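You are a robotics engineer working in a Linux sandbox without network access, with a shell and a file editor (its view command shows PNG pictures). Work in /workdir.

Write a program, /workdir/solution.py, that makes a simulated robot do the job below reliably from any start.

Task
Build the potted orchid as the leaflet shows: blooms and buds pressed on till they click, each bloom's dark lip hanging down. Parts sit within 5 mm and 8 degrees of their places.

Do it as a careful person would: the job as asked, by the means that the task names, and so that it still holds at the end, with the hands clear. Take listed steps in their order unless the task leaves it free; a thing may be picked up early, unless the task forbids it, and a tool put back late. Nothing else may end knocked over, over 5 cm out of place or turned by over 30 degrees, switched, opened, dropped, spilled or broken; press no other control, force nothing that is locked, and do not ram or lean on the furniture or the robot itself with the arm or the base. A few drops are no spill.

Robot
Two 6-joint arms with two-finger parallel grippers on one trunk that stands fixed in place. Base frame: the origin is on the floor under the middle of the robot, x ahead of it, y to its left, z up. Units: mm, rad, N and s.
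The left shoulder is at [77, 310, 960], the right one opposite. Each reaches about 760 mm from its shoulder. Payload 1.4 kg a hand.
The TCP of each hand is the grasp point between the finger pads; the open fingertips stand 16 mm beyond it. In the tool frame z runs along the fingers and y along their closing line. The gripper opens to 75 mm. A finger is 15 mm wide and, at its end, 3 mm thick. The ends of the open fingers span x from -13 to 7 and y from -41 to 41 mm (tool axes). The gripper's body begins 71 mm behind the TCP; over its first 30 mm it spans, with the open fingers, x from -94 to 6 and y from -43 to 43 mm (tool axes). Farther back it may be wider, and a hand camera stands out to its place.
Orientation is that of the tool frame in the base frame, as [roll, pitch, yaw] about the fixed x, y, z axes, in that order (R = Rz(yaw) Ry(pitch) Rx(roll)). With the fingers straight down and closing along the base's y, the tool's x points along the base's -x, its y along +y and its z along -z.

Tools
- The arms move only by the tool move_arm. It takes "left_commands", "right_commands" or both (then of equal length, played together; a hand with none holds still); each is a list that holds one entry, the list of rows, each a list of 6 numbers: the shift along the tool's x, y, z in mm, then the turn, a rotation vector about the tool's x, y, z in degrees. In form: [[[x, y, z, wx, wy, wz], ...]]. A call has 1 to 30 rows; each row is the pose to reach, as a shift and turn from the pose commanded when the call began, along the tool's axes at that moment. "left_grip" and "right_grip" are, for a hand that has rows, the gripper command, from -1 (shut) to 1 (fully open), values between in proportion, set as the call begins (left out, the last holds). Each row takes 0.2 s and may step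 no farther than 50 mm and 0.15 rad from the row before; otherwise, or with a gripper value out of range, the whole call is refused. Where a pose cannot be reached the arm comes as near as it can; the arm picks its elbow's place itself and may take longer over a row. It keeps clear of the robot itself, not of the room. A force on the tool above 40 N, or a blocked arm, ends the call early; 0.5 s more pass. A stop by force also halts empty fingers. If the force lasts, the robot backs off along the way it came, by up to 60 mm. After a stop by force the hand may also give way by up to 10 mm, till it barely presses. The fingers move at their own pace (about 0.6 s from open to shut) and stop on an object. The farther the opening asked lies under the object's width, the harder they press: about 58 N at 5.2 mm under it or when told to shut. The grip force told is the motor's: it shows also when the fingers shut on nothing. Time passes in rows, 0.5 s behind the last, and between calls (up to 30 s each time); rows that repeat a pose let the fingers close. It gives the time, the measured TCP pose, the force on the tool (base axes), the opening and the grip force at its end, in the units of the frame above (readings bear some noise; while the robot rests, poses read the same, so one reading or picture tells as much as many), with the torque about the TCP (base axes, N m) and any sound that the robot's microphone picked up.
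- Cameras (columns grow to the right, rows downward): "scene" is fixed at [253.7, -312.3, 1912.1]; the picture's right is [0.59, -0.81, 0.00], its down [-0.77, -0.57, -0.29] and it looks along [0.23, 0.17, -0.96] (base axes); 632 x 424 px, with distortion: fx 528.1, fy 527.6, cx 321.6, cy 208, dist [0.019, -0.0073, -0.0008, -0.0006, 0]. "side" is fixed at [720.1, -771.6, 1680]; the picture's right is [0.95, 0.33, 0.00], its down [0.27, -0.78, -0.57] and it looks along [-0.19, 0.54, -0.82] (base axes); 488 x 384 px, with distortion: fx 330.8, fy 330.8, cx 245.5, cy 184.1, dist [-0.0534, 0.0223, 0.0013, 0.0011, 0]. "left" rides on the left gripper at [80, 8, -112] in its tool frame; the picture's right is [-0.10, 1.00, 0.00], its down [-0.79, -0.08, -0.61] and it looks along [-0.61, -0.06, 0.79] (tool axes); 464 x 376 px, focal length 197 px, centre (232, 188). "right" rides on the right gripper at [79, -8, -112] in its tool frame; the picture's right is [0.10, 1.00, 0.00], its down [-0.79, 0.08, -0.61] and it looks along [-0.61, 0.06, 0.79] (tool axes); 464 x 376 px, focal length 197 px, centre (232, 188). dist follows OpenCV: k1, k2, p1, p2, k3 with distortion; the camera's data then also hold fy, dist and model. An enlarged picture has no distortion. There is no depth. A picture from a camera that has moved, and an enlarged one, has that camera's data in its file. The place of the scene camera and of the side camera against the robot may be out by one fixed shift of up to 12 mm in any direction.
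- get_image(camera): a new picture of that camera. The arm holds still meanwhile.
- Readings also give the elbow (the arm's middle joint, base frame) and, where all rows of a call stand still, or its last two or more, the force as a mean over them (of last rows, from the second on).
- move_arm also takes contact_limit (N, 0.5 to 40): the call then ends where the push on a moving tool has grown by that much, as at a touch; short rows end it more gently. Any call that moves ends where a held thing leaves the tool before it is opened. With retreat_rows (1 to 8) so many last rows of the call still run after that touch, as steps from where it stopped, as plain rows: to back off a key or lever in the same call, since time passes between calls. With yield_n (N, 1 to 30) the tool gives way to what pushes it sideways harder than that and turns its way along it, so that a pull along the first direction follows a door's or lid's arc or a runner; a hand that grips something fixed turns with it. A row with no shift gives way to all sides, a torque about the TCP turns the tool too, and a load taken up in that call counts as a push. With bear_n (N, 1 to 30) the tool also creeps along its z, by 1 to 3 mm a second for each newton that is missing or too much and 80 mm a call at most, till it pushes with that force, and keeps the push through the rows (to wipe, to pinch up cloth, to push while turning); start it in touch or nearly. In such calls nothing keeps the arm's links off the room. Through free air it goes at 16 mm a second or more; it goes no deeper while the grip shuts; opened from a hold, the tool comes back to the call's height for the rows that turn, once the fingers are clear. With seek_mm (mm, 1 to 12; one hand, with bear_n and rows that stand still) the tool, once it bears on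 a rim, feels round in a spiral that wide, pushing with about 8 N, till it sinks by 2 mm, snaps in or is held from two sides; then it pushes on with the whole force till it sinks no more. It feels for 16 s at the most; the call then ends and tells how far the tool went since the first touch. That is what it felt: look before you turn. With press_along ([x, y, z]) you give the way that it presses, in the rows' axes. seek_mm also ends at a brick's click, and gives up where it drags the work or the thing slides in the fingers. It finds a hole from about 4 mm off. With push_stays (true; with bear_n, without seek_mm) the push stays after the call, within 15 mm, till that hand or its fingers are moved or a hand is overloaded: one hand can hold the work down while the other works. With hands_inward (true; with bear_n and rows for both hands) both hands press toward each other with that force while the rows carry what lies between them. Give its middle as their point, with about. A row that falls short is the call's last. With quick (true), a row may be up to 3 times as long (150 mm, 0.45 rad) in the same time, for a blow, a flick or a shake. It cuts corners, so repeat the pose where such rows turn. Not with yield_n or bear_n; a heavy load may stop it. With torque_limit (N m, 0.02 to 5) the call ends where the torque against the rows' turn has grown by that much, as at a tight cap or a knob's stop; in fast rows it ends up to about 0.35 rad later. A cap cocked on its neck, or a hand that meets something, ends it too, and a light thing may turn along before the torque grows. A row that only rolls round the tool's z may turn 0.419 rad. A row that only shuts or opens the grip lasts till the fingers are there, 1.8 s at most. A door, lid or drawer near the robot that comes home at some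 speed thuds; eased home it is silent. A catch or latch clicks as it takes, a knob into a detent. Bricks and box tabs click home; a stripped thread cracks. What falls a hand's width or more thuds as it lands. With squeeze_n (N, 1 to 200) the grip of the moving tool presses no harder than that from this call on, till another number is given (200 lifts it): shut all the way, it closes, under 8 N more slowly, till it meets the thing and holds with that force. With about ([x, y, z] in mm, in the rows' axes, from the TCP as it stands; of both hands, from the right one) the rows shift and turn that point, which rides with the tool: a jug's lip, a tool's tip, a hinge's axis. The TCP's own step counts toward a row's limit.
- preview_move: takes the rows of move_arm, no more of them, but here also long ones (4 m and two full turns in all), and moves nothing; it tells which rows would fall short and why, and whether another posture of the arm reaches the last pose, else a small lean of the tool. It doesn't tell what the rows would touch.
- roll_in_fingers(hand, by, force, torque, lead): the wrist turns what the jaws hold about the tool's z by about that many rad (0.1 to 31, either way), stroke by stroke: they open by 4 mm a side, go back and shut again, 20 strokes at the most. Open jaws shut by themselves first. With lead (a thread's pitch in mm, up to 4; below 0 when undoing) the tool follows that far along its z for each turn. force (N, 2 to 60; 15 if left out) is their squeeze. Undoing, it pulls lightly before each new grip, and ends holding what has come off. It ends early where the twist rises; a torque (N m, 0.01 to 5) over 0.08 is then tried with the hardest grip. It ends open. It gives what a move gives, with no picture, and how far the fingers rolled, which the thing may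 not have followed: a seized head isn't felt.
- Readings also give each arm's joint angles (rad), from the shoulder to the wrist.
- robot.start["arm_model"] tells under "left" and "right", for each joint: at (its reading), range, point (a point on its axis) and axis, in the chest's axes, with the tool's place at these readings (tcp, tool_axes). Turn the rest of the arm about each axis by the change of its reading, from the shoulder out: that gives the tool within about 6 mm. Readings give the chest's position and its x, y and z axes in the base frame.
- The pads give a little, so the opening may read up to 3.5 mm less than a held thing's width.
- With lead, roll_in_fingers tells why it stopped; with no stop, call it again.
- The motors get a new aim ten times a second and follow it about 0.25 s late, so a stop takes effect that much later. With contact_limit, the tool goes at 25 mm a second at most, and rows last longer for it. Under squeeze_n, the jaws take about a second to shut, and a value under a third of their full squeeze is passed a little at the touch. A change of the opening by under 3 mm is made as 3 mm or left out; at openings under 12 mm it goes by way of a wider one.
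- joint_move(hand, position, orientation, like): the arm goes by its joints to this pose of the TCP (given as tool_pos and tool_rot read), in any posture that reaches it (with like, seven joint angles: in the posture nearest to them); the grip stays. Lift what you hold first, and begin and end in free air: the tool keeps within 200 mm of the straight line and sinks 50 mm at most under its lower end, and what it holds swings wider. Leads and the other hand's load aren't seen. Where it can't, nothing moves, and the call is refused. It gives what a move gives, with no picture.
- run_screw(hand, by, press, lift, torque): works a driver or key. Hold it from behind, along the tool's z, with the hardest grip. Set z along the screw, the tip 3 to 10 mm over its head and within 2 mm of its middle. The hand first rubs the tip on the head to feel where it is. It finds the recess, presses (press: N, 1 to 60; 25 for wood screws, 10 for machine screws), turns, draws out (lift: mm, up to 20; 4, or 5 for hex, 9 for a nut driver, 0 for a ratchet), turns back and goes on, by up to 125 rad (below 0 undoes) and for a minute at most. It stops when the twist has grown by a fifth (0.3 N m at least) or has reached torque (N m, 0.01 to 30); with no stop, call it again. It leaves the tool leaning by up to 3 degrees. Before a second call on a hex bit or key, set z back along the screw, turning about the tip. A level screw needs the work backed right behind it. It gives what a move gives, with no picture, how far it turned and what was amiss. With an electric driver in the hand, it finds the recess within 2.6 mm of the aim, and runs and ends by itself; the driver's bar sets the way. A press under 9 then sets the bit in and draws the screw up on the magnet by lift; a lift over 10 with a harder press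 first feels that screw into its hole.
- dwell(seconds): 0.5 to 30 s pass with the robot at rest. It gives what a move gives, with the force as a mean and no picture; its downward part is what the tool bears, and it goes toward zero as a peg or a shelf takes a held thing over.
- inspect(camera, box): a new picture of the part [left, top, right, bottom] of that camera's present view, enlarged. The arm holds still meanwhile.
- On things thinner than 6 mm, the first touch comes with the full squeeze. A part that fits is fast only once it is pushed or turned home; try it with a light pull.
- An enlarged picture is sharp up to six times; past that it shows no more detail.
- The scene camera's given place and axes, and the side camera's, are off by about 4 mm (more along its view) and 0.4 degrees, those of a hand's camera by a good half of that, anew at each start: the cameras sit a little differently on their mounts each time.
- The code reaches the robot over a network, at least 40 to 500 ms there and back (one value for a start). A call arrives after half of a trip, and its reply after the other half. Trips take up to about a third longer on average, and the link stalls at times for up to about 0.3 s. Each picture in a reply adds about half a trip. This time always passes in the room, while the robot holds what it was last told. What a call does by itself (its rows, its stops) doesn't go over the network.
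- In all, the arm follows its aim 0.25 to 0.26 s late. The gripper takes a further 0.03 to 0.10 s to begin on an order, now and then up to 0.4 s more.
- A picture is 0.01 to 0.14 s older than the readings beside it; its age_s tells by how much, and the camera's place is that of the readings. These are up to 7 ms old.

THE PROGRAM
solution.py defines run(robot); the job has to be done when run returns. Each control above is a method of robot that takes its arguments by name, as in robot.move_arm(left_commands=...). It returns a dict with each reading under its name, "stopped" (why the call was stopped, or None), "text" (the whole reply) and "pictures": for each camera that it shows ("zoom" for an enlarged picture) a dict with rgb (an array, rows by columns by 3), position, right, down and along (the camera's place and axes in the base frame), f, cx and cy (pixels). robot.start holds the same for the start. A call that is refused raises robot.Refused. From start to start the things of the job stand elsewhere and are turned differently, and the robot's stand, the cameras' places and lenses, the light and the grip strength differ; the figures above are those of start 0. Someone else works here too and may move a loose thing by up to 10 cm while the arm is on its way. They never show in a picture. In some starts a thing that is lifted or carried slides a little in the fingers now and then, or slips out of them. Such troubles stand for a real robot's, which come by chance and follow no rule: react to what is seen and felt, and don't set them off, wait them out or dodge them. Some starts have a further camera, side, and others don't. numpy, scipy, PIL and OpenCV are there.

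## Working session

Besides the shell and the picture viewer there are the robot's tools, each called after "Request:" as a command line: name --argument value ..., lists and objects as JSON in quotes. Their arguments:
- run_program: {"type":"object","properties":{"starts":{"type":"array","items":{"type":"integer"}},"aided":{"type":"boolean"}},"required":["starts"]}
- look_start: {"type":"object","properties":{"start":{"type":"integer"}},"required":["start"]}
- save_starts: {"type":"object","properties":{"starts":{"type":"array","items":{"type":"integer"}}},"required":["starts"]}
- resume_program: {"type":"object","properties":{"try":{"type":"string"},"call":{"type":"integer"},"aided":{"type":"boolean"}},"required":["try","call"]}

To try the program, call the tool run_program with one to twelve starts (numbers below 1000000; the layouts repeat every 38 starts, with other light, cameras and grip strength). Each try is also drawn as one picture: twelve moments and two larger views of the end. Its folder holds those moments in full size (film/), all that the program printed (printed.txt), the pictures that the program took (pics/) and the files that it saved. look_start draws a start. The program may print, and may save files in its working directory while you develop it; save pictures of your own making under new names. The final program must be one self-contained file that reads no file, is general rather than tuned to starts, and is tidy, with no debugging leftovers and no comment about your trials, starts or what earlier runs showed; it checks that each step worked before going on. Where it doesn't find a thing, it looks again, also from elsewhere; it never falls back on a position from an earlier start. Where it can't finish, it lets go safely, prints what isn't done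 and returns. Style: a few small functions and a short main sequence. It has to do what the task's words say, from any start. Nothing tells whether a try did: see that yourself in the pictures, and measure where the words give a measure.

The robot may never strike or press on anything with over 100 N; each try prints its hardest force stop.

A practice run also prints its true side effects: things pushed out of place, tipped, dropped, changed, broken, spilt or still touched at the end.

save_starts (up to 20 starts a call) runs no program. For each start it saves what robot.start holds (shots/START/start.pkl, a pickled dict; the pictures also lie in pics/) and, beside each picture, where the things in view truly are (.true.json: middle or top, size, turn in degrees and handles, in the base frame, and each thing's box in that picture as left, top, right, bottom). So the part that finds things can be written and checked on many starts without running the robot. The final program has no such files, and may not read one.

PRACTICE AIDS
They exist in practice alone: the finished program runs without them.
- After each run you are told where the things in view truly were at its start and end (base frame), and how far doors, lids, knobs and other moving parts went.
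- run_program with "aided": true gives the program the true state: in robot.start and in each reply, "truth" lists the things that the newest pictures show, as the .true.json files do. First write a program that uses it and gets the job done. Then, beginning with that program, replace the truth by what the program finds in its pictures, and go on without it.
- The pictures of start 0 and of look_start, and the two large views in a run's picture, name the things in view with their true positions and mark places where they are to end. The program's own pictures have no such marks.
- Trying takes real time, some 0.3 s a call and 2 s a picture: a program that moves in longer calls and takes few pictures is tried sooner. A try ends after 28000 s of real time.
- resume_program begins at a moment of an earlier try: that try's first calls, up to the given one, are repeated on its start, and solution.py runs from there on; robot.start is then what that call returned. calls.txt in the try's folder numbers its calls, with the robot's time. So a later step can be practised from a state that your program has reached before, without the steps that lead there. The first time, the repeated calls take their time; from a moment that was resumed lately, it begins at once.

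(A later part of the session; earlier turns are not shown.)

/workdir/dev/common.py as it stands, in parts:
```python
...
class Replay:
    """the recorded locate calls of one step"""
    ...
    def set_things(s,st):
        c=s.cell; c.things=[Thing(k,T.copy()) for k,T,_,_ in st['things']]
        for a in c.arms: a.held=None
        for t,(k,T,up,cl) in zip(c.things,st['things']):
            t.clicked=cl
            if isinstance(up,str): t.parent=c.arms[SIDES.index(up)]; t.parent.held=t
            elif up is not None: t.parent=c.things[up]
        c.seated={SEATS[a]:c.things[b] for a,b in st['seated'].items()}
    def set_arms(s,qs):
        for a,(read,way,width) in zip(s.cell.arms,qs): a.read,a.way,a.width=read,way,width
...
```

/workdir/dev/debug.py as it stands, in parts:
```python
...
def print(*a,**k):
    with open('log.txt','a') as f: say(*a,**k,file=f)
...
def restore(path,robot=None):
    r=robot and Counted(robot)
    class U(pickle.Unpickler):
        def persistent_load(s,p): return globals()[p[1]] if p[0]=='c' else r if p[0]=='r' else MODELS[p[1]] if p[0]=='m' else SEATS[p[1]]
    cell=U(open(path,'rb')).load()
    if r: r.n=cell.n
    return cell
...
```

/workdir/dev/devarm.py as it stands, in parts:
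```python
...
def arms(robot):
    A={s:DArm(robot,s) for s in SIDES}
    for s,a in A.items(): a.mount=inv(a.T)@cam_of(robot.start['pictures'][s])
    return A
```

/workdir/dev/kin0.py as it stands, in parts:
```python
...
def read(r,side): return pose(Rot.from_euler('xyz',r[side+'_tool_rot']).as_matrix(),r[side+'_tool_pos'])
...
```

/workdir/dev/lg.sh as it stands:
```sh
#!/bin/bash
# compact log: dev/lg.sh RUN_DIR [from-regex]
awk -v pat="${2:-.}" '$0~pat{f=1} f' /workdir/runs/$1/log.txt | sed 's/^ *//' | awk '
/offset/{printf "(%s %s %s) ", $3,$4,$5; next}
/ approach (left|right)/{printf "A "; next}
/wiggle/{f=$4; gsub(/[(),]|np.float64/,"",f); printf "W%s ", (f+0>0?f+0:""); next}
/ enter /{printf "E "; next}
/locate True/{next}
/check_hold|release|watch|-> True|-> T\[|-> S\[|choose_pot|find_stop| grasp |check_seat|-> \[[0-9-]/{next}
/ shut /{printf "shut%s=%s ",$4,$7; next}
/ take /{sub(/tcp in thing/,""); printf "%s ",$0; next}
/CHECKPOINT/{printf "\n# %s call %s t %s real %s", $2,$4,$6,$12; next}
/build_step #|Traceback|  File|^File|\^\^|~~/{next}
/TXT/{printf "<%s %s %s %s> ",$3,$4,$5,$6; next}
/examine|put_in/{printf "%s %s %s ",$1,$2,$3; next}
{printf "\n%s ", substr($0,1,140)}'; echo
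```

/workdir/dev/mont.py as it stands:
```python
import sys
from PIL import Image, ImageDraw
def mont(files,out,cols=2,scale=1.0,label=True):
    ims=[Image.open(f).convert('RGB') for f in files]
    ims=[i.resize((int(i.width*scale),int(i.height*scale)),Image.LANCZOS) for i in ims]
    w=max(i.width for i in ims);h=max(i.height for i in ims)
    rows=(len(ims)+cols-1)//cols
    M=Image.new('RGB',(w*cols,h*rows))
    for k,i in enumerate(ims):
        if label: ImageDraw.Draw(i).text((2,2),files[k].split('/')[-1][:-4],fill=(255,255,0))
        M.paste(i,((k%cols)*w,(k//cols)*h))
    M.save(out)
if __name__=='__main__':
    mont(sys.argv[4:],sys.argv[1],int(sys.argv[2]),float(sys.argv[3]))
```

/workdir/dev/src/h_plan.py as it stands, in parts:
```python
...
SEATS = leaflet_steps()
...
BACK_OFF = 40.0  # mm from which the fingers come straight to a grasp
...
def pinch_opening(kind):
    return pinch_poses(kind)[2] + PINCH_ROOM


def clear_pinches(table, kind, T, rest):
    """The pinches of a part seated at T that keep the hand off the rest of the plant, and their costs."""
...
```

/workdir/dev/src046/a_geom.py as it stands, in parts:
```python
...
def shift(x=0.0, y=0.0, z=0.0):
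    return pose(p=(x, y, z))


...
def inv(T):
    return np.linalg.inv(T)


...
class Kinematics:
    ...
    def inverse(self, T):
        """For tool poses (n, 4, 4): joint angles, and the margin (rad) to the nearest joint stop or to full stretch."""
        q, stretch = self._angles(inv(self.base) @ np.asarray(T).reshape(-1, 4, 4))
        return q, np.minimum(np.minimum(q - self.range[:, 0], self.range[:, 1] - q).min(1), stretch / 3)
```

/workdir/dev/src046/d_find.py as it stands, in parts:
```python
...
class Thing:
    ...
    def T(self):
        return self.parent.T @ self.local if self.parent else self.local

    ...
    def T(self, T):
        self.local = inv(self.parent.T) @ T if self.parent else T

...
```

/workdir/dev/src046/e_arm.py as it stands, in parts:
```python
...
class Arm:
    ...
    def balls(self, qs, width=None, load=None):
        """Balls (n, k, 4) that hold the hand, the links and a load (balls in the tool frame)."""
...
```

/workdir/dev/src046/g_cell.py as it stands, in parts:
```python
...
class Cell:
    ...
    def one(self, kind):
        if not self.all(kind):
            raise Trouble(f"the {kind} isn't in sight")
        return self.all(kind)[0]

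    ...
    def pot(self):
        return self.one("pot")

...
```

Request:
run_program --starts '[63,64,65,28]'

```text
start 63: the program ran to its end; ended at 3704 s after 1699 calls; force stops 0; side effects: none; picture: runs/047_start63/film.png
truly, at the start (base frame, mm): orchid pot middle [578.0, -44.0, 779.0], turned 82.0 degrees; long orchid leaf middle [316.0, -30.0, 750.0], turned 178.0 degrees; long orchid leaf middle [375.0, 102.0, 770.0], turned 0.0 degrees; short orchid leaf middle [466.0, 4.0, 749.0], turned 77.0 degrees; short orchid leaf middle [355.0, -102.0, 770.0], turned 0.0 degrees; tall flower spike middle [714.0, 362.0, 758.0], turned -76.0 degrees; short flower spike middle [522.0, -293.0, 759.0], turned -134.0 degrees; orchid bloom middle [297.0, 164.0, 749.0], turned 101.0 degrees; orchid bloom middle [571.0, 83.0, 749.0], turned -75.0 degrees; orchid bloom middle [272.0, 407.0, 749.0], turned 97.0 degrees; orchid bloom middle [487.0, 96.0, 749.0], turned -171.0 degrees; orchid bloom middle [389.0, 259.0, 757.0], turned 133.0 degrees; orchid bloom middle [397.0, 332.0, 757.0], turned -135.0 degrees; orchid bud middle [325.0, 368.0, 755.0], turned -170.0 degrees; orchid bloom middle [442.0, -76.0, 749.0], turned -131.0 degrees; orchid bloom middle [358.0, -276.0, 757.0], turned 143.0 degrees
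truly, at the end (base frame, mm): orchid pot middle [477.0, -85.0, 779.0], turned 80.0 degrees; long orchid leaf middle [494.0, 5.0, 818.0], turned 80.0 degrees; long orchid leaf middle [462.0, -174.0, 818.0], turned -100.0 degrees; short orchid leaf middle [541.0, -96.0, 819.0], turned -10.0 degrees; short orchid leaf middle [413.0, -74.0, 819.0], turned 170.0 degrees; tall flower spike middle [489.0, 19.0, 897.0], turned -100.0 degrees; short flower spike middle [455.0, -178.0, 882.0], turned -100.0 degrees; orchid bloom middle [483.0, 48.0, 962.0], turned -100.0 degrees; orchid bloom middle [530.0, -21.0, 749.0], turned -68.0 degrees; orchid bloom middle [471.0, -29.0, 893.0], turned -100.0 degrees; orchid bloom middle [452.0, -138.0, 889.0], turned -100.0 degrees; orchid bloom middle [474.0, 3.0, 990.0], turned -100.0 degrees; orchid bloom middle [466.0, -49.0, 943.0], turned -100.0 degrees; orchid bud middle [489.0, 111.0, 984.0], turned 83.0 degrees; orchid bloom middle [476.0, 5.0, 936.0], turned -100.0 degrees; orchid bloom middle [454.0, -122.0, 941.0], turned -100.0 degrees
ep, seat)
    ~~~~~~~^^^^^^^^^^^^^^^^^^^^^^^^
  File "solution.py", line 2959, in attempt
    return _attempt2(cell,step,*details,**k)
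  File "solution.py", line 2942, in attempt
    return _attempt(cell,step,*details,**k)
  File "solution.py", line 2784, in attempt
    free_hands(cell)
    ~~~~~~~~~~^^^^^^
  File "solution.py", line 2954, in free_hands
    if LIMIT['seen']>LIMIT['troubles']: checkpoint(cell,'c_end'); raise RuntimeError('too many troubles')
                                                                  ^^^^^^^^^^^^^^^^^^^^^^^^^^^^^^^^^^^^^^^
RuntimeError: too many troubles

done 18 troubles 15 calls 1699 t 3704.0 pics 639 cpu 665 real 4337

start 64: the program ran to its end; ended at 3626 s after 1625 calls; force stops 0; side effects: none; picture: runs/047_start64/film.png
truly, at the start (base frame, mm): orchid pot middle [647.0, -43.0, 779.0], turned -90.0 degrees; long orchid leaf middle [501.0, -52.0, 762.0], turned 180.0 degrees; long orchid leaf middle [475.0, 52.0, 770.0], turned 0.0 degrees; short orchid leaf middle [375.0, -30.0, 749.0], turned -95.0 degrees; short orchid leaf middle [455.0, -152.0, 770.0], turned 0.0 degrees; tall flower spike middle [687.0, 279.0, 759.0], turned -29.0 degrees; short flower spike middle [616.0, -338.0, 759.0], turned -166.0 degrees; orchid bloom middle [427.0, 126.0, 757.0], turned -85.0 degrees; orchid bloom middle [426.0, 457.0, 749.0], turned 148.0 degrees; orchid bloom middle [391.0, 201.0, 749.0], turned -132.0 degrees; orchid bloom middle [494.0, 206.0, 757.0], turned -35.0 degrees; orchid bloom middle [414.0, 274.0, 757.0], turned -75.0 degrees; orchid bloom middle [488.0, 280.0, 757.0], turned -130.0 degrees; orchid bud middle [520.0, 445.0, 747.0], turned 132.0 degrees; orchid bloom middle [388.0, -227.0, 757.0], turned -90.0 degrees; orchid bloom middle [571.0, -167.0, 749.0], turned -37.0 degrees
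truly, at the end (base frame, mm): orchid pot middle [525.0, -75.0, 779.0], turned -102.0 degrees; long orchid leaf middle [506.0, -164.0, 818.0], turned -102.0 degrees; long orchid leaf middle [545.0, 14.0, 818.0], turned 78.0 degrees; short orchid leaf middle [589.0, -89.0, 819.0], turned -12.0 degrees; short orchid leaf middle [462.0, -61.0, 819.0], turned 168.0 degrees; tall flower spike middle [541.0, 29.0, 897.0], turned -102.0 degrees; short flower spike middle [501.0, -167.0, 882.0], turned -102.0 degrees; orchid bloom middle [536.0, 57.0, 962.0], turned -102.0 degrees; orchid bloom middle [516.0, -38.0, 943.0], turned -102.0 degrees; orchid bloom middle [526.0, 12.0, 991.0], turned -102.0 degrees; orchid bloom middle [540.0, 81.0, 1012.0], turned -102.0 degrees; orchid bloom middle [521.0, -19.0, 893.0], turned -102.0 degrees; orchid bloom middle [527.0, 15.0, 936.0], turned -102.0 degrees; orchid bud middle [545.0, 120.0, 984.0], turned -104.0 degrees; orchid bloom middle [500.0, -128.0, 889.0], turned -102.0 degrees; orchid bloom middle [482.0, -208.0, 946.0], turned -102.0 degrees
done 19 troubles 12 calls 1625 t 3625.4 pics 599 cpu 721 real 4305

start 65: the program ran to its end; ended at 3177 s after 1301 calls; force stops 0; side effects: none; picture: runs/047_start65/film.png
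truly, at the start (base frame, mm): orchid pot middle [602.0, 110.0, 779.0], turned 172.0 degrees; long orchid leaf middle [406.0, 12.0, 770.0], turned -1.0 degrees; long orchid leaf middle [408.0, 148.0, 770.0], turned -1.0 degrees; short orchid leaf middle [387.0, 80.0, 770.0], turned -1.0 degrees; short orchid leaf middle [385.0, -56.0, 770.0], turned -1.0 degrees; tall flower spike middle [615.0, 467.0, 759.0], turned 6.0 degrees; short flower spike middle [612.0, -95.0, 747.0], turned -3.0 degrees; orchid bloom middle [358.0, 237.0, 757.0], turned -61.0 degrees; orchid bloom middle [432.0, 469.0, 757.0], turned -146.0 degrees; orchid bloom middle [373.0, 308.0, 757.0], turned -110.0 degrees; orchid bloom middle [447.0, 308.0, 757.0], turned -40.0 degrees; orchid bloom middle [345.0, 406.0, 750.0], turned -73.0 degrees; orchid bloom middle [447.0, 382.0, 757.0], turned -135.0 degrees; orchid bud middle [344.0, 523.0, 747.0], turned -114.0 degrees; orchid bloom middle [513.0, -296.0, 751.0], turned 42.0 degrees; orchid bloom middle [447.0, -134.0, 757.0], turned -55.0 degrees
truly, at the end (base frame, mm): orchid pot middle [499.0, -28.0, 779.0], turned 79.0 degrees; long orchid leaf middle [482.0, -117.0, 818.0], turned -101.0 degrees; long orchid leaf middle [516.0, 61.0, 818.0], turned 79.0 degrees; short orchid leaf middle [563.0, -40.0, 819.0], turned -11.0 degrees; short orchid leaf middle [436.0, -16.0, 819.0], turned 169.0 degrees; tall flower spike middle [512.0, 76.0, 897.0], turned -101.0 degrees; short flower spike middle [475.0, -120.0, 882.0], turned -101.0 degrees; orchid bloom middle [506.0, 104.0, 962.0], turned -101.0 degrees; orchid bloom middle [488.0, 8.0, 943.0], turned -101.0 degrees; orchid bloom middle [494.0, 28.0, 893.0], turned -101.0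 degrees; orchid bloom middle [499.0, 61.0, 936.0], turned -101.0 degrees; orchid bloom middle [473.0, -81.0, 889.0], turned -101.0 degrees; orchid bloom middle [497.0, 59.0, 990.0], turned -101.0 degrees; orchid bud middle [514.0, 167.0, 984.0], turned -101.0 degrees; orchid bloom middle [463.0, -122.0, 982.0], turned -101.0 degrees; orchid bloom middle [456.0, -161.0, 946.0], turned -101.0 degrees
done 19 troubles 3 calls 1301 t 3176.9 pics 447 cpu 403 real 3538

start 28: the program ran to its end; ended at 3518 s after 1313 calls; force stops 1, the hardest at 72 N; side effects: none; picture: runs/047_start28/film.png
truly, at the start (base frame, mm): orchid pot middle [657.0, -69.0, 779.0], turned -86.0 degrees; long orchid leaf middle [475.0, -34.0, 770.0], turned 0.0 degrees; long orchid leaf middle [372.0, 21.0, 750.0], turned -93.0 degrees; short orchid leaf middle [455.0, 34.0, 770.0], turned 0.0 degrees; short orchid leaf middle [455.0, -102.0, 770.0], turned 0.0 degrees; tall flower spike middle [630.0, 344.0, 759.0], turned -28.0 degrees; short flower spike middle [635.0, -273.0, 759.0], turned -134.0 degrees; orchid bloom middle [448.0, 181.0, 757.0], turned -86.0 degrees; orchid bloom middle [549.0, 92.0, 749.0], turned -178.0 degrees; orchid bloom middle [387.0, 299.0, 749.0], turned 170.0 degrees; orchid bloom middle [517.0, 260.0, 757.0], turned -36.0 degrees; orchid bloom middle [448.0, 383.0, 757.0], turned 100.0 degrees; orchid bloom middle [441.0, 510.0, 749.0], turned -126.0 degrees; orchid bud middle [390.0, 394.0, 747.0], turned 87.0 degrees; orchid bloom middle [385.0, -325.0, 757.0], turned 9.0 degrees; orchid bloom middle [483.0, -173.0, 757.0], turned -60.0 degrees
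truly, at the end (base frame, mm): orchid pot middle [526.0, -72.0, 779.0], turned -96.0 degrees; long orchid leaf middle [537.0, 18.0, 818.0], turned 84.0 degrees; long orchid leaf middle [517.0, -163.0, 818.0], turned -96.0 degrees; short orchid leaf middle [591.0, -80.0, 819.0], turned -6.0 degrees; short orchid leaf middle [462.0, -66.0, 819.0], turned 174.0 degrees; tall flower spike middle [531.0, 32.0, 897.0], turned -96.0 degrees; short flower spike middle [510.0, -166.0, 882.0], turned -96.0 degrees; orchid bloom middle [523.0, 60.0, 962.0], turned -96.0 degrees; orchid bloom middle [506.0, -111.0, 941.0], turned -96.0 degrees; orchid bloom middle [519.0, 17.0, 936.0], turned -96.0 degrees; orchid bloom middle [518.0, 14.0, 990.0], turned -96.0 degrees; orchid bloom middle [516.0, -17.0, 893.0], turned -96.0 degrees; orchid bloom middle [513.0, -37.0, 943.0], turned -96.0 degrees; orchid bud middle [486.0, -246.0, 964.0], turned 84.0 degrees; orchid bloom middle [525.0, 84.0, 1012.0], turned -96.0 degrees; orchid bloom middle [500.0, -163.0, 928.0], turned -96.0 degrees
done 19 troubles 3 calls 1313 t 3518.1 pics 460 cpu 488 real 3998
```

```bash
cd /workdir; for r in runs/047_*; do echo == $r; grep -n "TROUBLE\|TXT" $r/log.txt | grep -v snap | sed 's/: */:/' | cut -c1-130; done
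```

```text
== runs/047_start28
700:[880|2280] TROUBLE no hand gets to pinch the bloom
827:[1028|2724] TROUBLE a place is beyond the right arm's reach
955:[1179|3153] TROUBLE the fingers missed a bud
967:[1202] TXT stopped in row 1 (left hand): the force on the tool passed its limit at 72 N (the readings are from after the stop)
968:[1203|3214] TROUBLE the left arm fell short: stopped in row 1 (left hand): the force on the tool passed its limit at 72 N (the
== runs/047_start63
53:[122|341] TROUBLE the fingertips missed the pot's slots
751:[957|2098] TROUBLE the fingers missed a bloom
951:[1221|2592] TROUBLE the bloom doesn't go in
1049:[1343|2885] TROUBLE no hand gets hold of a bloom
1059:[1359|2920] TROUBLE no hand gets hold of a bloom
1069:[1375|2957] TROUBLE no hand gets hold of a bloom
1079:[1391|2995] TROUBLE no hand gets hold of a bloom
1089:[1407|3032] TROUBLE no hand gets hold of a bloom
1099:[1423|3069] TROUBLE no hand gets hold of a bloom
1109:[1439|3107] TROUBLE no hand gets hold of a bloom
1119:[1455|3145] TROUBLE no hand gets hold of a bloom
1338:[1635|3555] TROUBLE no hand gets hold of a bloom
1348:[1651|3593] TROUBLE no hand gets hold of a bloom
1358:[1667|3632] TROUBLE no hand gets hold of a bloom
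1368:[1683|3665] TROUBLE no hand gets hold of a bloom
1378:[1699|3704] TROUBLE no hand gets hold of a bloom
== runs/047_start64
42:[116|321] TROUBLE the fingertips missed the pot's slots
55:[146|379] TROUBLE the fingertips missed the pot's slots
362:[519|1104] TROUBLE the fingers missed a bloom
622:[832|1799] TROUBLE the hands can't pass a bud on
671:[896|1926] TROUBLE no hand gets to pinch the bud
679:[902|1931] TROUBLE no hand gets to pinch the bud
681:[902|1931] TROUBLE no hand gets to pinch the bud
683:[902|1931] TROUBLE no hand gets to pinch the bud
690:[908|1940] TROUBLE no hand gets to pinch the bud
702:[923|1968] TROUBLE no hand gets to pinch the bud
714:[937|1990] TROUBLE no hand gets to pinch the bud
726:[951|2013] TROUBLE no hand gets to pinch the bud
738:[965|2035] TROUBLE no hand gets to pinch the bud
750:[979|2057] TROUBLE no hand gets to pinch the bud
762:[993|2080] TROUBLE no hand gets to pinch the bud
840:[1083|2238] TROUBLE a place is beyond the right arm's reach
955:[1210|2550] TROUBLE no hand gets to pinch the bloom
961:[1213|2553] TROUBLE no hand gets to pinch the bloom
963:[1213|2553] TROUBLE no hand gets to pinch the bloom
965:[1213|2553] TROUBLE no hand gets to pinch the bloom
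== runs/047_start65
21:[70] TXT stopped in row 9 (right hand): the held thing left the tool; the commanded pose is now the measured one
22:[71|229] TROUBLE the right arm fell short: stopped in row 9 (right hand): the held thing left the tool; the commanded pose is n
26:[72|230] TROUBLE a long leaf isn't in the hand
553:[694|1687] TROUBLE the fingers missed a bud
701:[879|2114] TROUBLE no hand gets to pinch the bloom
709:[885|2120] TROUBLE no hand gets to pinch the bloom
711:[885|2120] TROUBLE no hand gets to pinch the bloom
713:[885|2120] TROUBLE no hand gets to pinch the bloom
878:[1091|2625] TROUBLE a place is beyond the left arm's reach
887:[1098|2634] TROUBLE no hand gets to pinch the bloom
889:[1098|2634] TROUBLE no hand gets to pinch the bloom
891:[1098|2634] TROUBLE no hand gets to pinch the bloom
```

View /workdir/runs/047_start63/film.png

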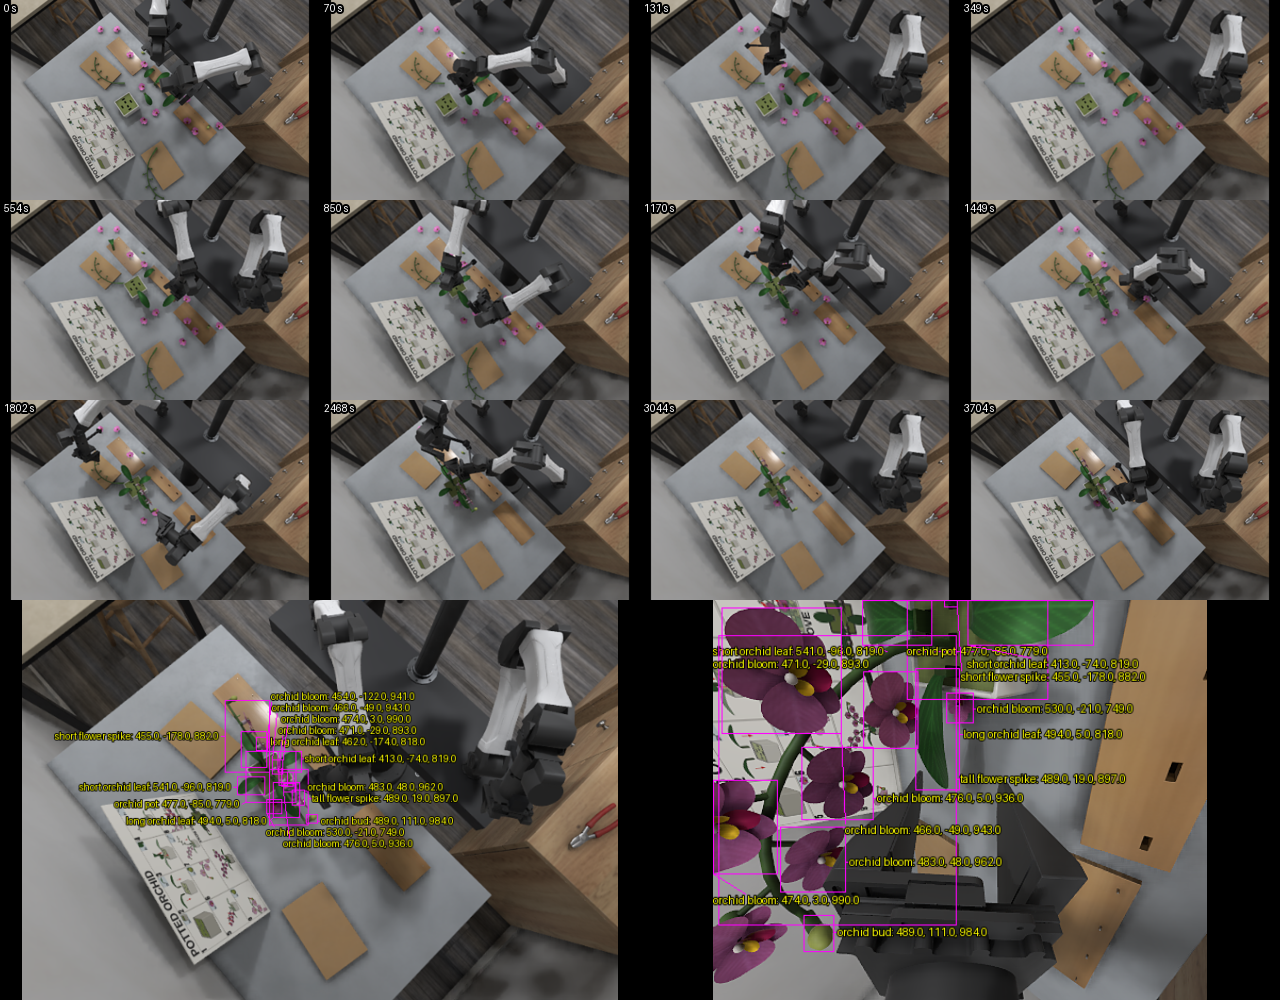

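```bash
cd /workdir; grep -nE "bloom@\[ ?5[0-9][0-9] +-?[0-9]{1,2} +7[45][0-9]\]|lay_down" runs/047_start63/log.txt | cut -c1-150 | head -30; sed -n 742,760p runs/047_start63/log.txt | cut -c1-150; sed -n 1038,1050p runs/047_start63/log.txt | cut -c1-150; echo; sed -n 945,975p runs/047_start28/log.txt | cut -c1-170
```

```text
23:   [75|220] lay_down left T[476. 331. 740.]
41:   [96|269] lay_down right T[ 400. -378.  742.]
86:  [169|435] lay_down right T[ 443. -318.  740.]
143:  [236|567] lay_down right T[ 451. -436.  740.]
231:  [331|745] lay_down right T[ 498. -345.  742.]
599:  [768|1672] lay_down left T[385. 345. 753.]
703:  [887|1925] lay_down left T[511. 374. 740.]
746: [942|2051] examine left bloom@[569  84 750] T[568.  88. 760.]
748: [947|2080] grasp left bloom@[566  85 752] 2151
769:  [982|2151] lay_down right T[369. 198. 748.]
833:  [1064|2324] lay_down right T[413.  93. 740.]
958: [1223|2598] lay_down left T[384. 472. 740.]
1044: [1336|2849] find_stopover bloom@[528 -20 750] S[ 440. -220.  948.]
1046: [1336|2849] move_aside bloom@[528 -20 750]
1047:  [1336|2849] examine right bloom@[528 -20 750]
1054: [1354|2895] find_stopover bloom@[528 -20 750] S[ 440. -220.  948.]
1056: [1354|2895] move_aside bloom@[528 -20 750]
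1057:  [1354|2895] examine right bloom@[528 -20 750]
1064: [1370|2931] find_stopover bloom@[528 -20 750] S[ 440. -220.  948.]
1066: [1370|2931] move_aside bloom@[528 -20 750]
1067:  [1370|2931] examine right bloom@[528 -20 750]
1074: [1386|2968] find_stopover bloom@[528 -20 750] S[ 440. -220.  948.]
1076: [1386|2968] move_aside bloom@[528 -20 750]
1077:  [1386|2968] examine right bloom@[528 -20 750]
1084: [1402|3006] find_stopover bloom@[528 -20 750] S[ 440. -220.  948.]
1086: [1402|3006] move_aside bloom@[528 -20 750]
1087:  [1402|3006] examine right bloom@[528 -20 750]
1094: [1418|3043] find_stopover bloom@[528 -20 750] S[ 440. -220.  948.]
1096: [1418|3043] move_aside bloom@[528 -20 750]
1097:  [1418|3043] examine right bloom@[528 -20 750]
  [942|2051]    offset 0.3 0.1 1.4deg [ 0.2 -0.3  0.1 -0.5  0.5 -1.2]
  [942|2051] -> [0.1,1.4] cpu 0.1
CHECKPOINT c_build_step14 call 942 t 2051 pics 311 cpu 295 real 2292
[942|2051] build_step #14 bloom
 [942|2051] examine left bloom@[569  84 750] T[568.  88. 760.]
  [947|2080] locate True bloom 0.48 [-1.2 -3.6  2.5 -1.   0.2 -0.1]
 [947|2080] grasp left bloom@[566  85 752] 2151
  [952|2090] approach left  miss [-0.8  0.5  0.8] 0.1deg F [0.6, 0.6, 2.6]
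  [955|2094] enter left  miss [ 7.  -4.  -0.3] 1.5deg F [-3.6, 1.8, 3.0]
  [957|2098] TROUBLE the fingers missed a bloom
build_step: the fingers missed a bloom
[957|2098] free_hands
[961|2114] search
[970|2114] build_step #14 bloom
 [970|2114] find_stopover bloom@[ 355 -273  758] S[ 458. -119.  945.]
  [970|2114] -> [1.4,S[369. 198. 748.]] cpu 5.1
 [970|2114] move_aside bloom@[ 355 -273  758] S[369. 198. 748.]
  [970|2114] examine right bloom@[ 355 -273  758] T[ 352. -270.  768.]
   [974|2135] locate True bloom 0.94 [ 0.4  3.9  3.2 -0.1 -0.5 -0.4]
 [1335|2849] check_seat [right] #16 bloom
  [1336|2849] locate True short spike 0.91 [-0.7  0.5  0.7  0.4 -2.2 -0.1] bloom 0.95 [-0.8  0.1  6.7  0.6 -1.4  0.5]
  [1336|2849]    offset 0.3 1.2 1.1deg [-0.2 -0.1  1.2  0.2  0.8  0.6]
  [1336|2849] -> [1.2,1.1] cpu 0.1
CHECKPOINT c_build_step17 call 1336 t 2849 pics 465 cpu 397 real 3297
[1336|2849] build_step #17 bloom
 [1336|2849] find_stopover bloom@[528 -20 750] S[ 440. -220.  948.]
  [1336|2849] -> [inf] cpu 5.0
 [1336|2849] move_aside bloom@[528 -20 750]
  [1336|2849] examine right bloom@[528 -20 750]
   [1343|2885] locate True bloom 0.88 [-0.8 -0.8  1.1 -0.3  0.   0.8]
 [1343|2885] TROUBLE no hand gets hold of a bloom
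build_step: no hand gets hold of a bloom

  [1166|3109] locate True short spike 0.73 [ 0.6  0.3  0.9 -0.  -1.8 -0.9] bloom 0.94 [ 2.9 -1.8  5.7 -1.1 -2.9 -0.8]
  [1166|3109]    offset 0.1 0.9 1.6deg [-0.1 -0.1  0.9 -1.1 -1.1  0.1]
  [1166|3109] -> [0.9,1.6] cpu 0.1
CHECKPOINT c_build_step18 call 1166 t 3110 pics 400 cpu 415 real 3581
[1166|3109] build_step #18 bud
 [1166|3109] examine left bud@[400 391 747] T[393. 382. 757.]
  [1171|3136] locate True bud 0.91 [ 3.3  4.1 -1.4  4.6  0.1 -2.1]
 [1171|3136] grasp left bud@[400 394 750] 679
  [1174|3144] approach left  miss [-0.5  0.6 -1.5] 0.4deg F [-4.3, -1.2, 3.2]
  [1177|3149] enter left  miss [-5.  -2.8  2.7] 3.2deg F [-14.3, -10.9, 23.2]
  [1179|3153] TROUBLE the fingers missed a bud
build_step: the fingers missed a bud
[1179|3153] free_hands
[1181|3165] search
[1190|3165] build_step #18 bud
 [1190|3165] find_stopover bud@[400 391 747] S[ 516. -250.  968.]
  [1190|3165] -> [5.6,S[439. 511. 745.]] cpu 2.0
 [1190|3165] examine left bud@[400 391 747] T[391. 385. 757.]
  [1194|3196] locate True bud 0.90 [ 3.   4.2 -1.6  3.9  0.  -2.6]
 [1194|3196] grasp left bud@[400 395 750] 1139
  [1198|3205] approach left  miss [0.5 0.  0.4] 0.5deg F [-4.1, -2.4, 4.3]
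  [1201|3211] enter left  miss [-4.6 -1.7  0.8] 1.1deg F [-20.5, -11.9, 29.9]
  [1202] TXT stopped in row 1 (left hand): the force on the tool passed its limit at 72 N (the readings are from after the stop); the commanded pose is now the measured o
  [1203|3214] TROUBLE the left arm fell short: stopped in row 1 (left hand): the force on the tool passed its limit at 72 N (the readings are from after the stop); the co
build_step: the left arm fell short: stopped in row 1 (left hand): the force on the tool passed its limit at 72 N (the readings are from after the stop); the commanded po
[1203|3214] free_hands
[1204|3221] search
[1213|3221] build_step #18 bud
 [1213|3221] find_stopover bud@[399 394 747] S[ 516. -250.  968.]
  [1213|3221] -> [5.6,S[588. 233. 745.]] cpu 2.1
 [1213|3221] examine left bud@[399 394 747] T[393. 386. 757.]
```

```bash
cd /workdir; python dev/mont.py /tmp/m.png 2 0.7 runs/047_start63/f0947.jpg runs/047_start63/f1343.jpg runs/047_start28/f1171.jpg runs/047_start28/f1194.jpg; ls runs/047_start63/film | head -20; sed -n 975,990p runs/047_start28/log.txt | cut -c1-170
```

```text
00_0s.png
01_70s.png
02_131s.png
03_349s.png
04_554s.png
05_850s.png
06_1170s.png
07_1449s.png
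08_1802s.png
09_2468s.png
10_3044s.png
11_3704s.png
 [1213|3221] examine left bud@[399 394 747] T[393. 386. 757.]
  [1217|3249] locate True bud 0.91 [ 2.9  3.4 -1.6  1.3  0.6  2.9]
 [1217|3249] grasp left bud@[399 398 750] 679
  [1221|3259] approach left  miss [-0.2 -0.9  0. ] 0.3deg F [-5.1, -1.7, 4.0]
  [1224|3265] enter left  miss [-2.  -0.8  1.7] 1.6deg F [-13.9, -7.5, 16.3]
  [1226|3269] shut left 25 N width 14.4
  [1226|3269] take left bud tcp in thing [ 9.1 -5.9 17.6] z [-0.56  0.13 -0.82] y [ 0.25  0.97 -0.02] tilt 45
 [1226|3269] lift left
 [1227|3272] check_hold left
  [1228|3272] locate True bud 0.87 [ 1.4 -0.2 -3.1  0.1  1.8 -0. ]
 [1230|3283] put_in left #18 bud
  [1230|3283] watch right 0.1 False
   [1231|3289] -> True cpu 0.4
  [1233|3289] locate True short spike 0.89 [-1.2  0.1  1.6 -0.5 -0.6 -0.6] bud 0.89 [-0.4 -0.3 -4.3  0.3  0.8 -0.1]
  [1233|3289]    offset 0.9 21.6 0.5deg [ -0.6   0.7  21.6   0.1   0.7 140.2]
  [1236|3298] approach left  miss [-0.4 -0.8  0.7] 0.2deg F [-11.0, 14.0, -2.3]
```

View /tmp/m.png

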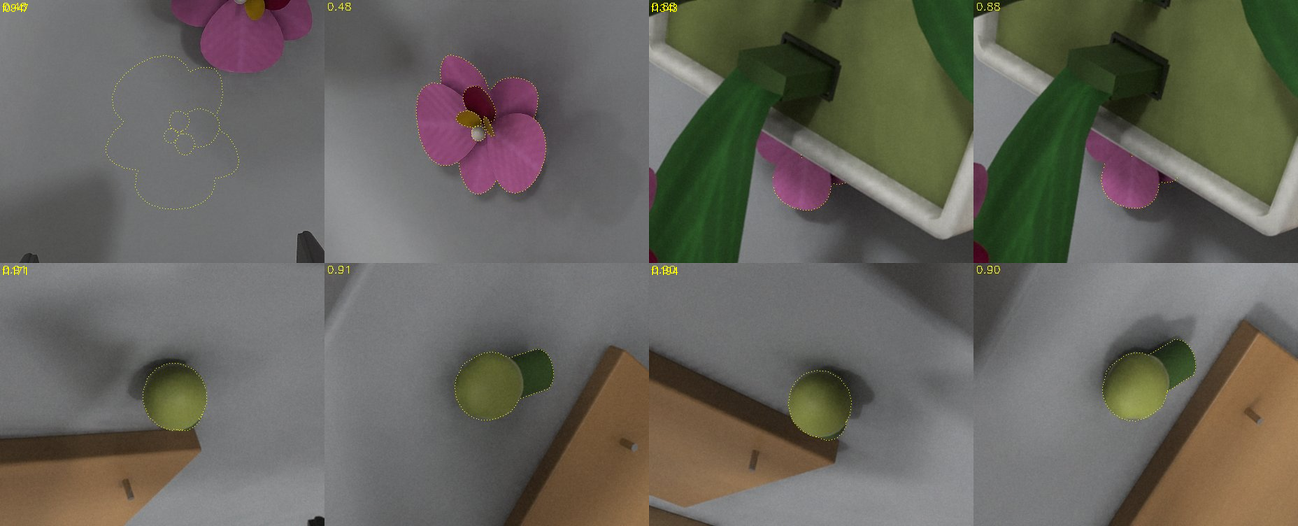

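```bash
cd /workdir; grep -H "passed its limit\|blocked" runs/0[34]*/log.txt | sed 's/runs\///; s/\/log.txt: */ /' | cut -c1-130 | grep TXT; dev/lg.sh 047_start64 | sed -n '/step11/,/step12/p' | cut -c1-330 | head -34; echo ...; dev/lg.sh 047_start64 | sed -n '/step11b/,$p' | cut -c1-300 | head; for a in "047_start64 840" "047_start65 878" "047_start28 827"; do set -- $a; echo == $1; sed -n $(($2-5)),$(($2+1))p runs/$1/log.txt | cut -c1-170; done
```

```text
040_start10 [1753] TXT stopped in row 1 (right hand): the force on the tool passed its limit at 40 N (the readings are from after 
047_start28 [1202] TXT stopped in row 1 (left hand): the force on the tool passed its limit at 72 N (the readings are from after t
# c_build_step11 call 819 t 1760 real 2102[819|1760] examine left A E shut25=14.7 [830|1796] take left bud  [ 8.7 -6.1 21.6] z [-0.87 -0.01 -0.5 ] y [ 0.01 -1.    0.  ] tilt 20 
[830|1796] lift left 
[832|1799] hand_over left S[564. 123. 985.] 
[832|1799] find_meeting left S[564. 123. 985.] 
[832|1799] TROUBLE the hands can't pass a bud on 
build_step: the hands can't pass a bud on 
[832|1799] free_hands 
[834|1812] find_spare_place left 
[834|1812] lay_down left T[477. 199. 753.] E 
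[842|1839] search [851|1839] examine left A E shut25=14.4 [861|1871] take left bud  [ 8.1  1.3 20.7] z [-0.74  0.   -0.67] y [0. 1. 0.] tilt 31 
[861|1871] lift left [864|1878] put_in left (5.9 24.2 2.9deg) A (1.8 9.4 0.7deg) (2.9 21.0 0.8deg) A (3.6 9.2 0.6deg) (6.3 18.1 1.3deg) A (1.3 11.2 1.2deg) W (2.0 8.0 0.6deg) W (1.5 2.0 2.2deg) 
[896|1926] pinch #11 bud bud@[559 124 986] 0 
[896|1926] TROUBLE no hand gets to pinch the bud 
[896|1926] ease_off [left,right] #11 bud T[527. -55. 781.] (1.5 2.0 2.2deg) (1.9 1.2 1.7deg) (2.1 1.7 2.4deg) 
[902|1931] pinch #11 bud bud@[552 126 986] 1 
[902|1931] TROUBLE no hand gets to pinch the bud 
[902|1931] pinch #11 bud bud@[552 126 986] 2 
[902|1931] TROUBLE no hand gets to pinch the bud 
[902|1931] pinch #11 bud bud@[552 126 986] 3 
[902|1931] TROUBLE no hand gets to pinch the bud (0.1 2.3 2.3deg) 
[908|1940] pinch #11 bud bud@[550 126 984] 0 
[908|1940] TROUBLE no hand gets to pinch the bud 
build_step: no hand gets to pinch the bud 
[908|1940] free_hands 
[911|1955] search (0.1 2.5 2.3deg) 
[923|1968] pinch #11 bud bud@[552 126 986] 0 
[923|1968] TROUBLE no hand gets to pinch the bud 
build_step: no hand gets to pinch the bud 
[923|1968] free_hands 
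[925|1977] search (0.1 2.6 2.8deg) 
[937|1990] pinch #11 bud bud@[552 126 986] 0 
[937|1990] TROUBLE no hand gets to pinch the bud 
build_step: no hand gets to pinch the bud 
[937|1990] free_hands 
...
# c_build_step11b call 1604 t 3562 real 4251(0.0 2.2 2.3deg) 
[1606|3567] pinch #11 bud bud@[546 126 984] 0 
[1610|3579] locate False tall spike 0.62 [-0.6  1.5  0.6  0.6 -0.  -0. ] bud 0.41 [ 1.5 -0.4  2.7 -0.3 -0.5 -0. ] A E <heard: snap  > shut34=33.0 
[1618|3599] -> [left] cpu 0.8 
[1619|3599] locate False tall spike 0.64 [-0.4  0.5  0.5  0.1 -0.1 -0. ] bud 0.35 [ 0.6  0.   0.7 -0.2 -0.1 -0. ] (0.0 0.1 0.3deg) 
# c_withdrawb call 1622 t 3610 real 4295
[1622|3610] free_hands 
The orchid is built. 
== 047_start64
  [1079|2228]    offset 1.4 39.2 2.1deg [-1.4 39.2  0.1 -1.4 -1.3 -0.8]
  [1080|2234] wiggle right (0,) miss [2.1 1.8 6.9] 1.6deg F [-1.4, 0.0, 5.4]
  [1082|2234] locate True pot 0.75 [ 0.2 -1.1 -0.2 -0.  -0.  -0.1] short spike 0.52 [-1.1  0.1  0.1  0.2  0.5 -0.3]
  [1082|2234]    offset 5.7 38.2 2.0deg [-5.3 38.2 -2.1  1.4  0.8 -1.2]
  [1082|2234]    offset 5.7 38.2 2.0deg [-5.3 38.2 -2.1  1.4  0.8 -1.2]
  [1083|2238] TROUBLE a place is beyond the right arm's reach
build_step: a place is beyond the right arm's reach
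== 047_start65
  [1083|2609] wiggle right (0,) miss [-0.3 -0.7  0.1] 0.6deg F [-4.7, -2.6, 0.9]
  [1085|2609] locate True short spike 0.87 [-0.2 -0.   0.3 -0.2  1.5 -0. ] bloom 0.85 [-0.1  0.1  0.2  0.1 -0.1  0. ]
  [1085|2609]    offset 0.5 2.1 2.0deg [ 0.5 -0.   2.1  0.3 -1.9  0.4]
  [1085|2609] pinch #16 bloom bloom@[ 470 -132  983] 0
   [1089|2622] locate True short spike 0.63 [ 9.2  5.  -2.5 -0.1 -0.9  0.4] bloom 0.69 [ 6.9  7.3 -1.5 -0.3 -1.2 31.8]
   [1091|2625] TROUBLE a place is beyond the left arm's reach
  [1091|2625] ease_off [right,left] #16 bloom T[493. -50. 780.]
== 047_start28
  [1021|2709] wiggle left (0,) miss [-0.1  0.5  0.3] 0.6deg F [-5.9, 8.1, 2.6]
  [1023|2709] locate True short spike 0.95 [-0.4  0.2 -0.1  0.   2.   0.2] bloom 0.86 [-0.   0.1  0.   0.1 -0.   0.1]
  [1023|2709]    offset 0.5 2.0 2.0deg [ 0.3 -0.4  2.   0.1 -2.   0.5]
  [1023|2709] pinch #15 bloom bloom@[ 514 -166  930] 0
   [1026|2720] locate True short spike 0.58 [ 4.   3.7 -0.4  1.   3.   0.6] bloom 0.58 [ 2.5  4.8 -1.3 -0.8 -0.   2. ]
   [1028|2724] TROUBLE a place is beyond the right arm's reach
  [1028|2724] ease_off [left,right] #15 bloom T[532. -90. 780.]
```

```bash
cd /workdir; export OMP_NUM_THREADS=1 OPENBLAS_NUM_THREADS=1; cat > dev/f36.py <<'E'
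"""why no pinch: f36 RUN SEAT CALL"""
exec(open('/workdir/dev/common.py').read())
for spec in sys.argv[1:]:
    run,k,call=spec.split(':'); k=int(k); call=int(call)
    r=Replay(run,k); st=[s for s in r.states if s['n']<=call][-1]; r.set_things(st); r.set_arms(st['arms']); cell=r.cell
    seat=SEATS[k]; spike=cell.one(seat.base); thing=cell.things[st['idx'][-1]]
    print('==',spec,'place',cell.place[:2,3].round(),'%.1f'%np.degrees(np.arctan2(cell.place[1,0],cell.place[0,0])),'pot',cell.pot.T[:2,3].round(),'%.1f'%np.degrees(np.arctan2(cell.pot.T[1,0],cell.pot.T[0,0])),'peg',(spike.T@seat.T)[:3,3].round(),spike.T[:3,2])
    poses,cost=clear_pinches(cell.table,seat.kind,spike.T@seat.T,[t for t in cell.plant if t is not thing])
    holder=thing.parent if isinstance(thing.parent,Arm) else None
    for arm in cell.arms:
        if arm is holder: print(' holder',arm.side,'z in seat',(inv(spike.T@seat.T)@arm.T)[:3,2],'y',(inv(spike.T@seat.T)@arm.T)[:3,1]); continue
        qs,m=arm.kin.inverse(poses); m=np.minimum(m,arm.kin.inverse(poses@shift(z=-BACK_OFF))[1]); i=m.argmax()
        print(' ',arm.side,len(poses),'reach',(m>0.05).sum(),'best %.3f'%m[i],qs[i],'cost %.1f'%cost[i])
        ok=m>0.05
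        if ok.any():
            for name,space in [('alone',cell.space())]+([('paired',cell.space(balls=holder.balls(holder.q)[0],berth=0))] if holder else []):
                room=np.array([space.room(arm,poses[ok]@shift(z=-b),pinch_opening(seat.kind))-l for b,l in ((0,-2.6),(4,0),(18,1.5),(40,4))])
                j=room.min(0).argmax(); print('    ',name,(room.min(0)>0).sum(),room[:,j])
print(cell.arms[0].kin.range.T)
E
python dev/f36.py 047_start64:11:896 047_start64:11:908 047_start64:14:1210 047_start65:13:879 047_start65:16:1098 045_start61:7:641 2>&1 | tail -40; grep -B3 "\[880|2280\] TROUBLE" runs/047_start28/log.txt | cut -c1-120 | head -3; grep "\[1210|2550\] pinch" runs/047_start64/log.txt; grep "\[879|2114\] pinch" runs/047_start65/log.txt
```

```text
== 047_start64:11:896 place [530. -65.] -5.0 pot [525. -68.] -11.6 peg [571. 120. 985.] [-0.97  0.26  0.01]
 holder left z in seat [ 0.35 -0.67 -0.66] y [-0.87 -0.49  0.04]
  right 477 reach 0 best -0.077 [ 0.59  1.15  0.24  0.94  1.   -0.59] cost 0.7
== 047_start64:11:908 place [530. -65.] -5.0 pot [525. -67.] -11.6 peg [566. 121. 985.] [-0.97  0.23  0.01]
  left 477 reach 0 best 0.013 [0.02 0.99 0.85 1.2  0.5  1.69] cost 1.9
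  right 477 reach 0 best -0.079 [ 0.59  1.15  0.24  0.95  0.97 -0.61] cost 0.7
Traceback (most recent call last):
  File "/workdir/dev/f36.py", line 5, in <module>
    r=Replay(run,k); st=[s for s in r.states if s['n']<=call][-1]; r.set_things(st); r.set_arms(st['arms']); cell=r.cell
                        ~~~~~~~~~~~~~~~~~~~~~~~~~~~~~~~~~~~~~^^^^
IndexError: list index out of range
  [880|2280] locate True short spike 0.74 [-0.4  2.  -0.7  0.3  1.3  0.2] bloom 0.73 [-0.1  0.2 -0.3  0.1  0.3  0.1]
  [880|2280]    offset 0.5 1.6 0.6deg [ 0.3  0.4  1.6 -0.1 -0.6  0.1]
  [880|2280] pinch #13 bloom bloom@[ 518 -132  892] 0
  [1210|2550] pinch #13 bloom bloom@[ 499 -124  892] 0
  [879|2114] pinch #13 bloom bloom@[472 -90 891] 0
```

```bash
cd /workdir; export OMP_NUM_THREADS=1 OPENBLAS_NUM_THREADS=1; python dev/f36.py 047_start64:13:1210 047_start65:13:879 047_start28:13:880 047_start65:16:1098 045_start61:7:641 045_start59:11:1056 2>&1 | tail -40; cat > dev/f37.py <<'E'
"""pot pose over the steps"""
exec(open('/workdir/dev/common.py').read())
yaw=lambda T:np.degrees(np.arctan2(T[1,0],T[0,0]))
for d in sorted(sum((glob.glob(f'/workdir/runs/{p}_start*') for p in sys.argv[1:]),[])):
    out=[]
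    for k in (0,4,5,8,11,12,13,18):
        try: c=restore(f'{d}/c_build_step{k:02d}.pkl')
        except Exception: continue
        out.append('%d:(%.0f %.0f %.0f)'%(k,*(c.pot.T-c.place)[:2,3],yaw(c.pot.T)-yaw(c.place)))
    print(d[-11:],'%.0f %.0f %.0f'%(*c.place[:2,3],yaw(c.place)),*out)
E
python dev/f37.py 041 042 045 047
```

```text
== 047_start64:13:1210 place [530. -65.] -5.0 pot [524. -71.] -13.0 peg [ 509. -125.  890.] [-0.97  0.22  0.03]
 holder left z in seat [-0.02  0.   -1.  ] y [-0.98 -0.19  0.02]
  right 12 reach 2 best 0.145 [ 0.37  0.82  0.97  1.22  1.34 -0.96] cost 0.0
     alone 2 [9.32 5.42 5.56 4.57]
     paired 0 [ 1.9  -1.59 -2.54  0.13]
== 047_start65:13:879 place [492. -45.] -5.0 pot [494. -37.] -10.6 peg [482. -91. 890.] [-0.99  0.16  0.02]
 holder left z in seat [-0.11 -0.29 -0.95] y [-0.94  0.34  0.01]
  right 12 reach 2 best 0.157 [ 0.47  0.8   1.    1.2   1.34 -0.92] cost 0.0
     alone 2 [9.26 5.36 5.54 4.61]
     paired 0 [-23.03 -26.02 -31.41 -25.85]
== 047_start28:13:880 place [538. -75.] -5.0 pot [536. -77.] -4.9 peg [ 529. -133.  889.] [-1.    0.09  0.03]
 holder left z in seat [-0.03  0.1  -0.99] y [-0.98 -0.19  0.01]
  right 12 reach 2 best 0.146 [-0.01  0.75  1.77  0.22  0.47  1.87] cost 1.3
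     alone 1 [5.56 3.64 9.52 8.21]
     paired 0 [ -7.    -9.37 -10.62  -6.87]
== 047_start65:16:1098 place [492. -45.] -5.0 pot [498. -37.] -10.6 peg [ 479. -133.  987.] [-0.98  0.19  0.02]
  left 455 reach 11 best 0.424 [ 0.57  0.64  1.66 -0.57  0.63  0.01] cost 1.9
     alone 10 [10.75  8.2  12.5  10.  ]
     paired 1 [1.67 0.94 7.29 2.86]
 holder right z in seat [ 0.12  0.   -0.99] y [0.13 0.99 0.02]
== 045_start61:7:641 place [450. -75.] -10.0 pot [452. -77.] -9.0 peg [465.  10. 937.] [-0.99  0.16  0.03]
 holder left z in seat [ 0.08 -0.31 -0.95] y [-0.91 -0.41  0.06]
  right 156 reach 40 best 0.597 [ 0.46  0.3   2.18 -0.52  0.78 -0.29] cost 0.6
     alone 38 [11.27  8.67  7.02 10.  ]
     paired 0 [-1.64 -2.94 -2.42  4.32]
== 045_start59:11:1056 place [ 532. -115.] -5.0 pot [ 509. -128.] -15.7 peg [569.  57. 985.] [-0.95  0.31  0.02]
  left 477 reach 0 best -0.017 [0.1  1.05 0.8  1.2  0.4  1.71] cost 1.9
 holder right z in seat [-0.26 -0.44 -0.86] y [-0.86  0.5   0.  ]
[[-2.58 -1.53  0.04 -1.5   0.03 -2.01]
 [ 3.01  2.06  3.05  1.54  3.1   2.06]]Traceback (most recent call last):
  File "/workdir/dev/f37.py", line 9, in <module>
    out.append('%d:(%.0f %.0f %.0f)'%(k,*(c.pot.T-c.place)[:2,3],yaw(c.pot.T)-yaw(c.place)))
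                                                  ^^^^^^^
AttributeError: 'Cell' object has no attribute 'place'. Did you mean: 'plant'?
```

```bash
cd /workdir; export OMP_NUM_THREADS=1 OPENBLAS_NUM_THREADS=1; sed -i 's/for k in (0,4,5,8,11,12,13,18)/for k in (0,4,5,8,10,11,12,13,17,18)/' dev/f37.py; python dev/f37.py 042 045 047
```

```text
Traceback (most recent call last):
  File "/workdir/dev/f37.py", line 9, in <module>
    out.append('%d:(%.0f %.0f %.0f)'%(k,*(c.pot.T-c.place)[:2,3],yaw(c.pot.T)-yaw(c.place)))
                                                  ^^^^^^^
AttributeError: 'Cell' object has no attribute 'place'. Did you mean: 'plant'?
```

```bash
cd /workdir; export OMP_NUM_THREADS=1 OPENBLAS_NUM_THREADS=1; python dev/f37.py 045 047
```

```text
045_start24 486 -75 -10 0:(1 -0 -0) 4:(0 0 -0) 5:(1 3 -0) 8:(-1 5 -0) 10:(-0 4 -1) 11:(-2 6 -1) 12:(-4 5 -3) 13:(-2 5 -3) 17:(-0 5 -3) 18:(1 6 -3)
045_start58 488 -85 -10 0:(0 1 -1) 4:(-2 -1 -0) 5:(-1 0 -0) 8:(-2 -1 -0) 10:(1 -0 -1) 11:(-0 2 -1) 12:(-0 2 -1)
045_start59 532 -115 -5 0:(2 4 2) 4:(-22 -14 -11) 5:(-21 -14 -11) 8:(-24 -11 -11) 10:(-24 -13 -11) 11:(-24 -10 -11) 12:(-23 -11 -11) 13:(-21 -13 -11) 17:(-22 -15 -11) 18:(-25 -16 -11)
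045_start61 450 -75 -10 0:(3 -4 -1) 4:(1 -4 -1) 5:(-0 -2 1) 8:(1 -2 1) 10:(-1 -3 0) 11:(1 -2 -2) 12:(1 -0 -2) 13:(-0 -0 1) 17:(1 -2 1) 18:(-3 -3 1)
047_start28 538 -75 -5 0:(-0 -3 -0) 4:(-1 -2 0) 5:(-0 -0 0) 8:(-1 -0 0) 10:(0 -2 0) 11:(-4 2 0) 12:(-4 3 0) 13:(-3 -1 0) 17:(-3 -3 0) 18:(-5 -4 0)
047_start63 470 -85 -10 0:(1 -0 -1) 4:(1 -1 -0) 5:(2 -1 -1) 8:(-0 1 -1) 10:(2 1 -1) 11:(1 3 -1) 12:(0 3 -1) 13:(2 1 -2) 17:(3 -2 3) 18:(3 -2 3)
047_start64 530 -65 -5 0:(-0 -2 -1) 4:(-3 -4 -7) 5:(-2 -5 -7) 8:(-4 -6 -7) 10:(-2 -5 -7) 11:(-5 -3 -7) 12:(-4 -3 -7) 13:(-5 -7 -8) 17:(-4 -8 -8) 18:(-8 -9 -8)
047_start65 492 -45 -5 0:(3 2 -0) 4:(6 2 0) 5:(5 4 1) 8:(4 10 -2) 10:(4 9 -2) 11:(4 10 -3) 12:(1 10 -4) 13:(3 7 -6) 17:(4 7 -6) 18:(-1 6 -4)
```

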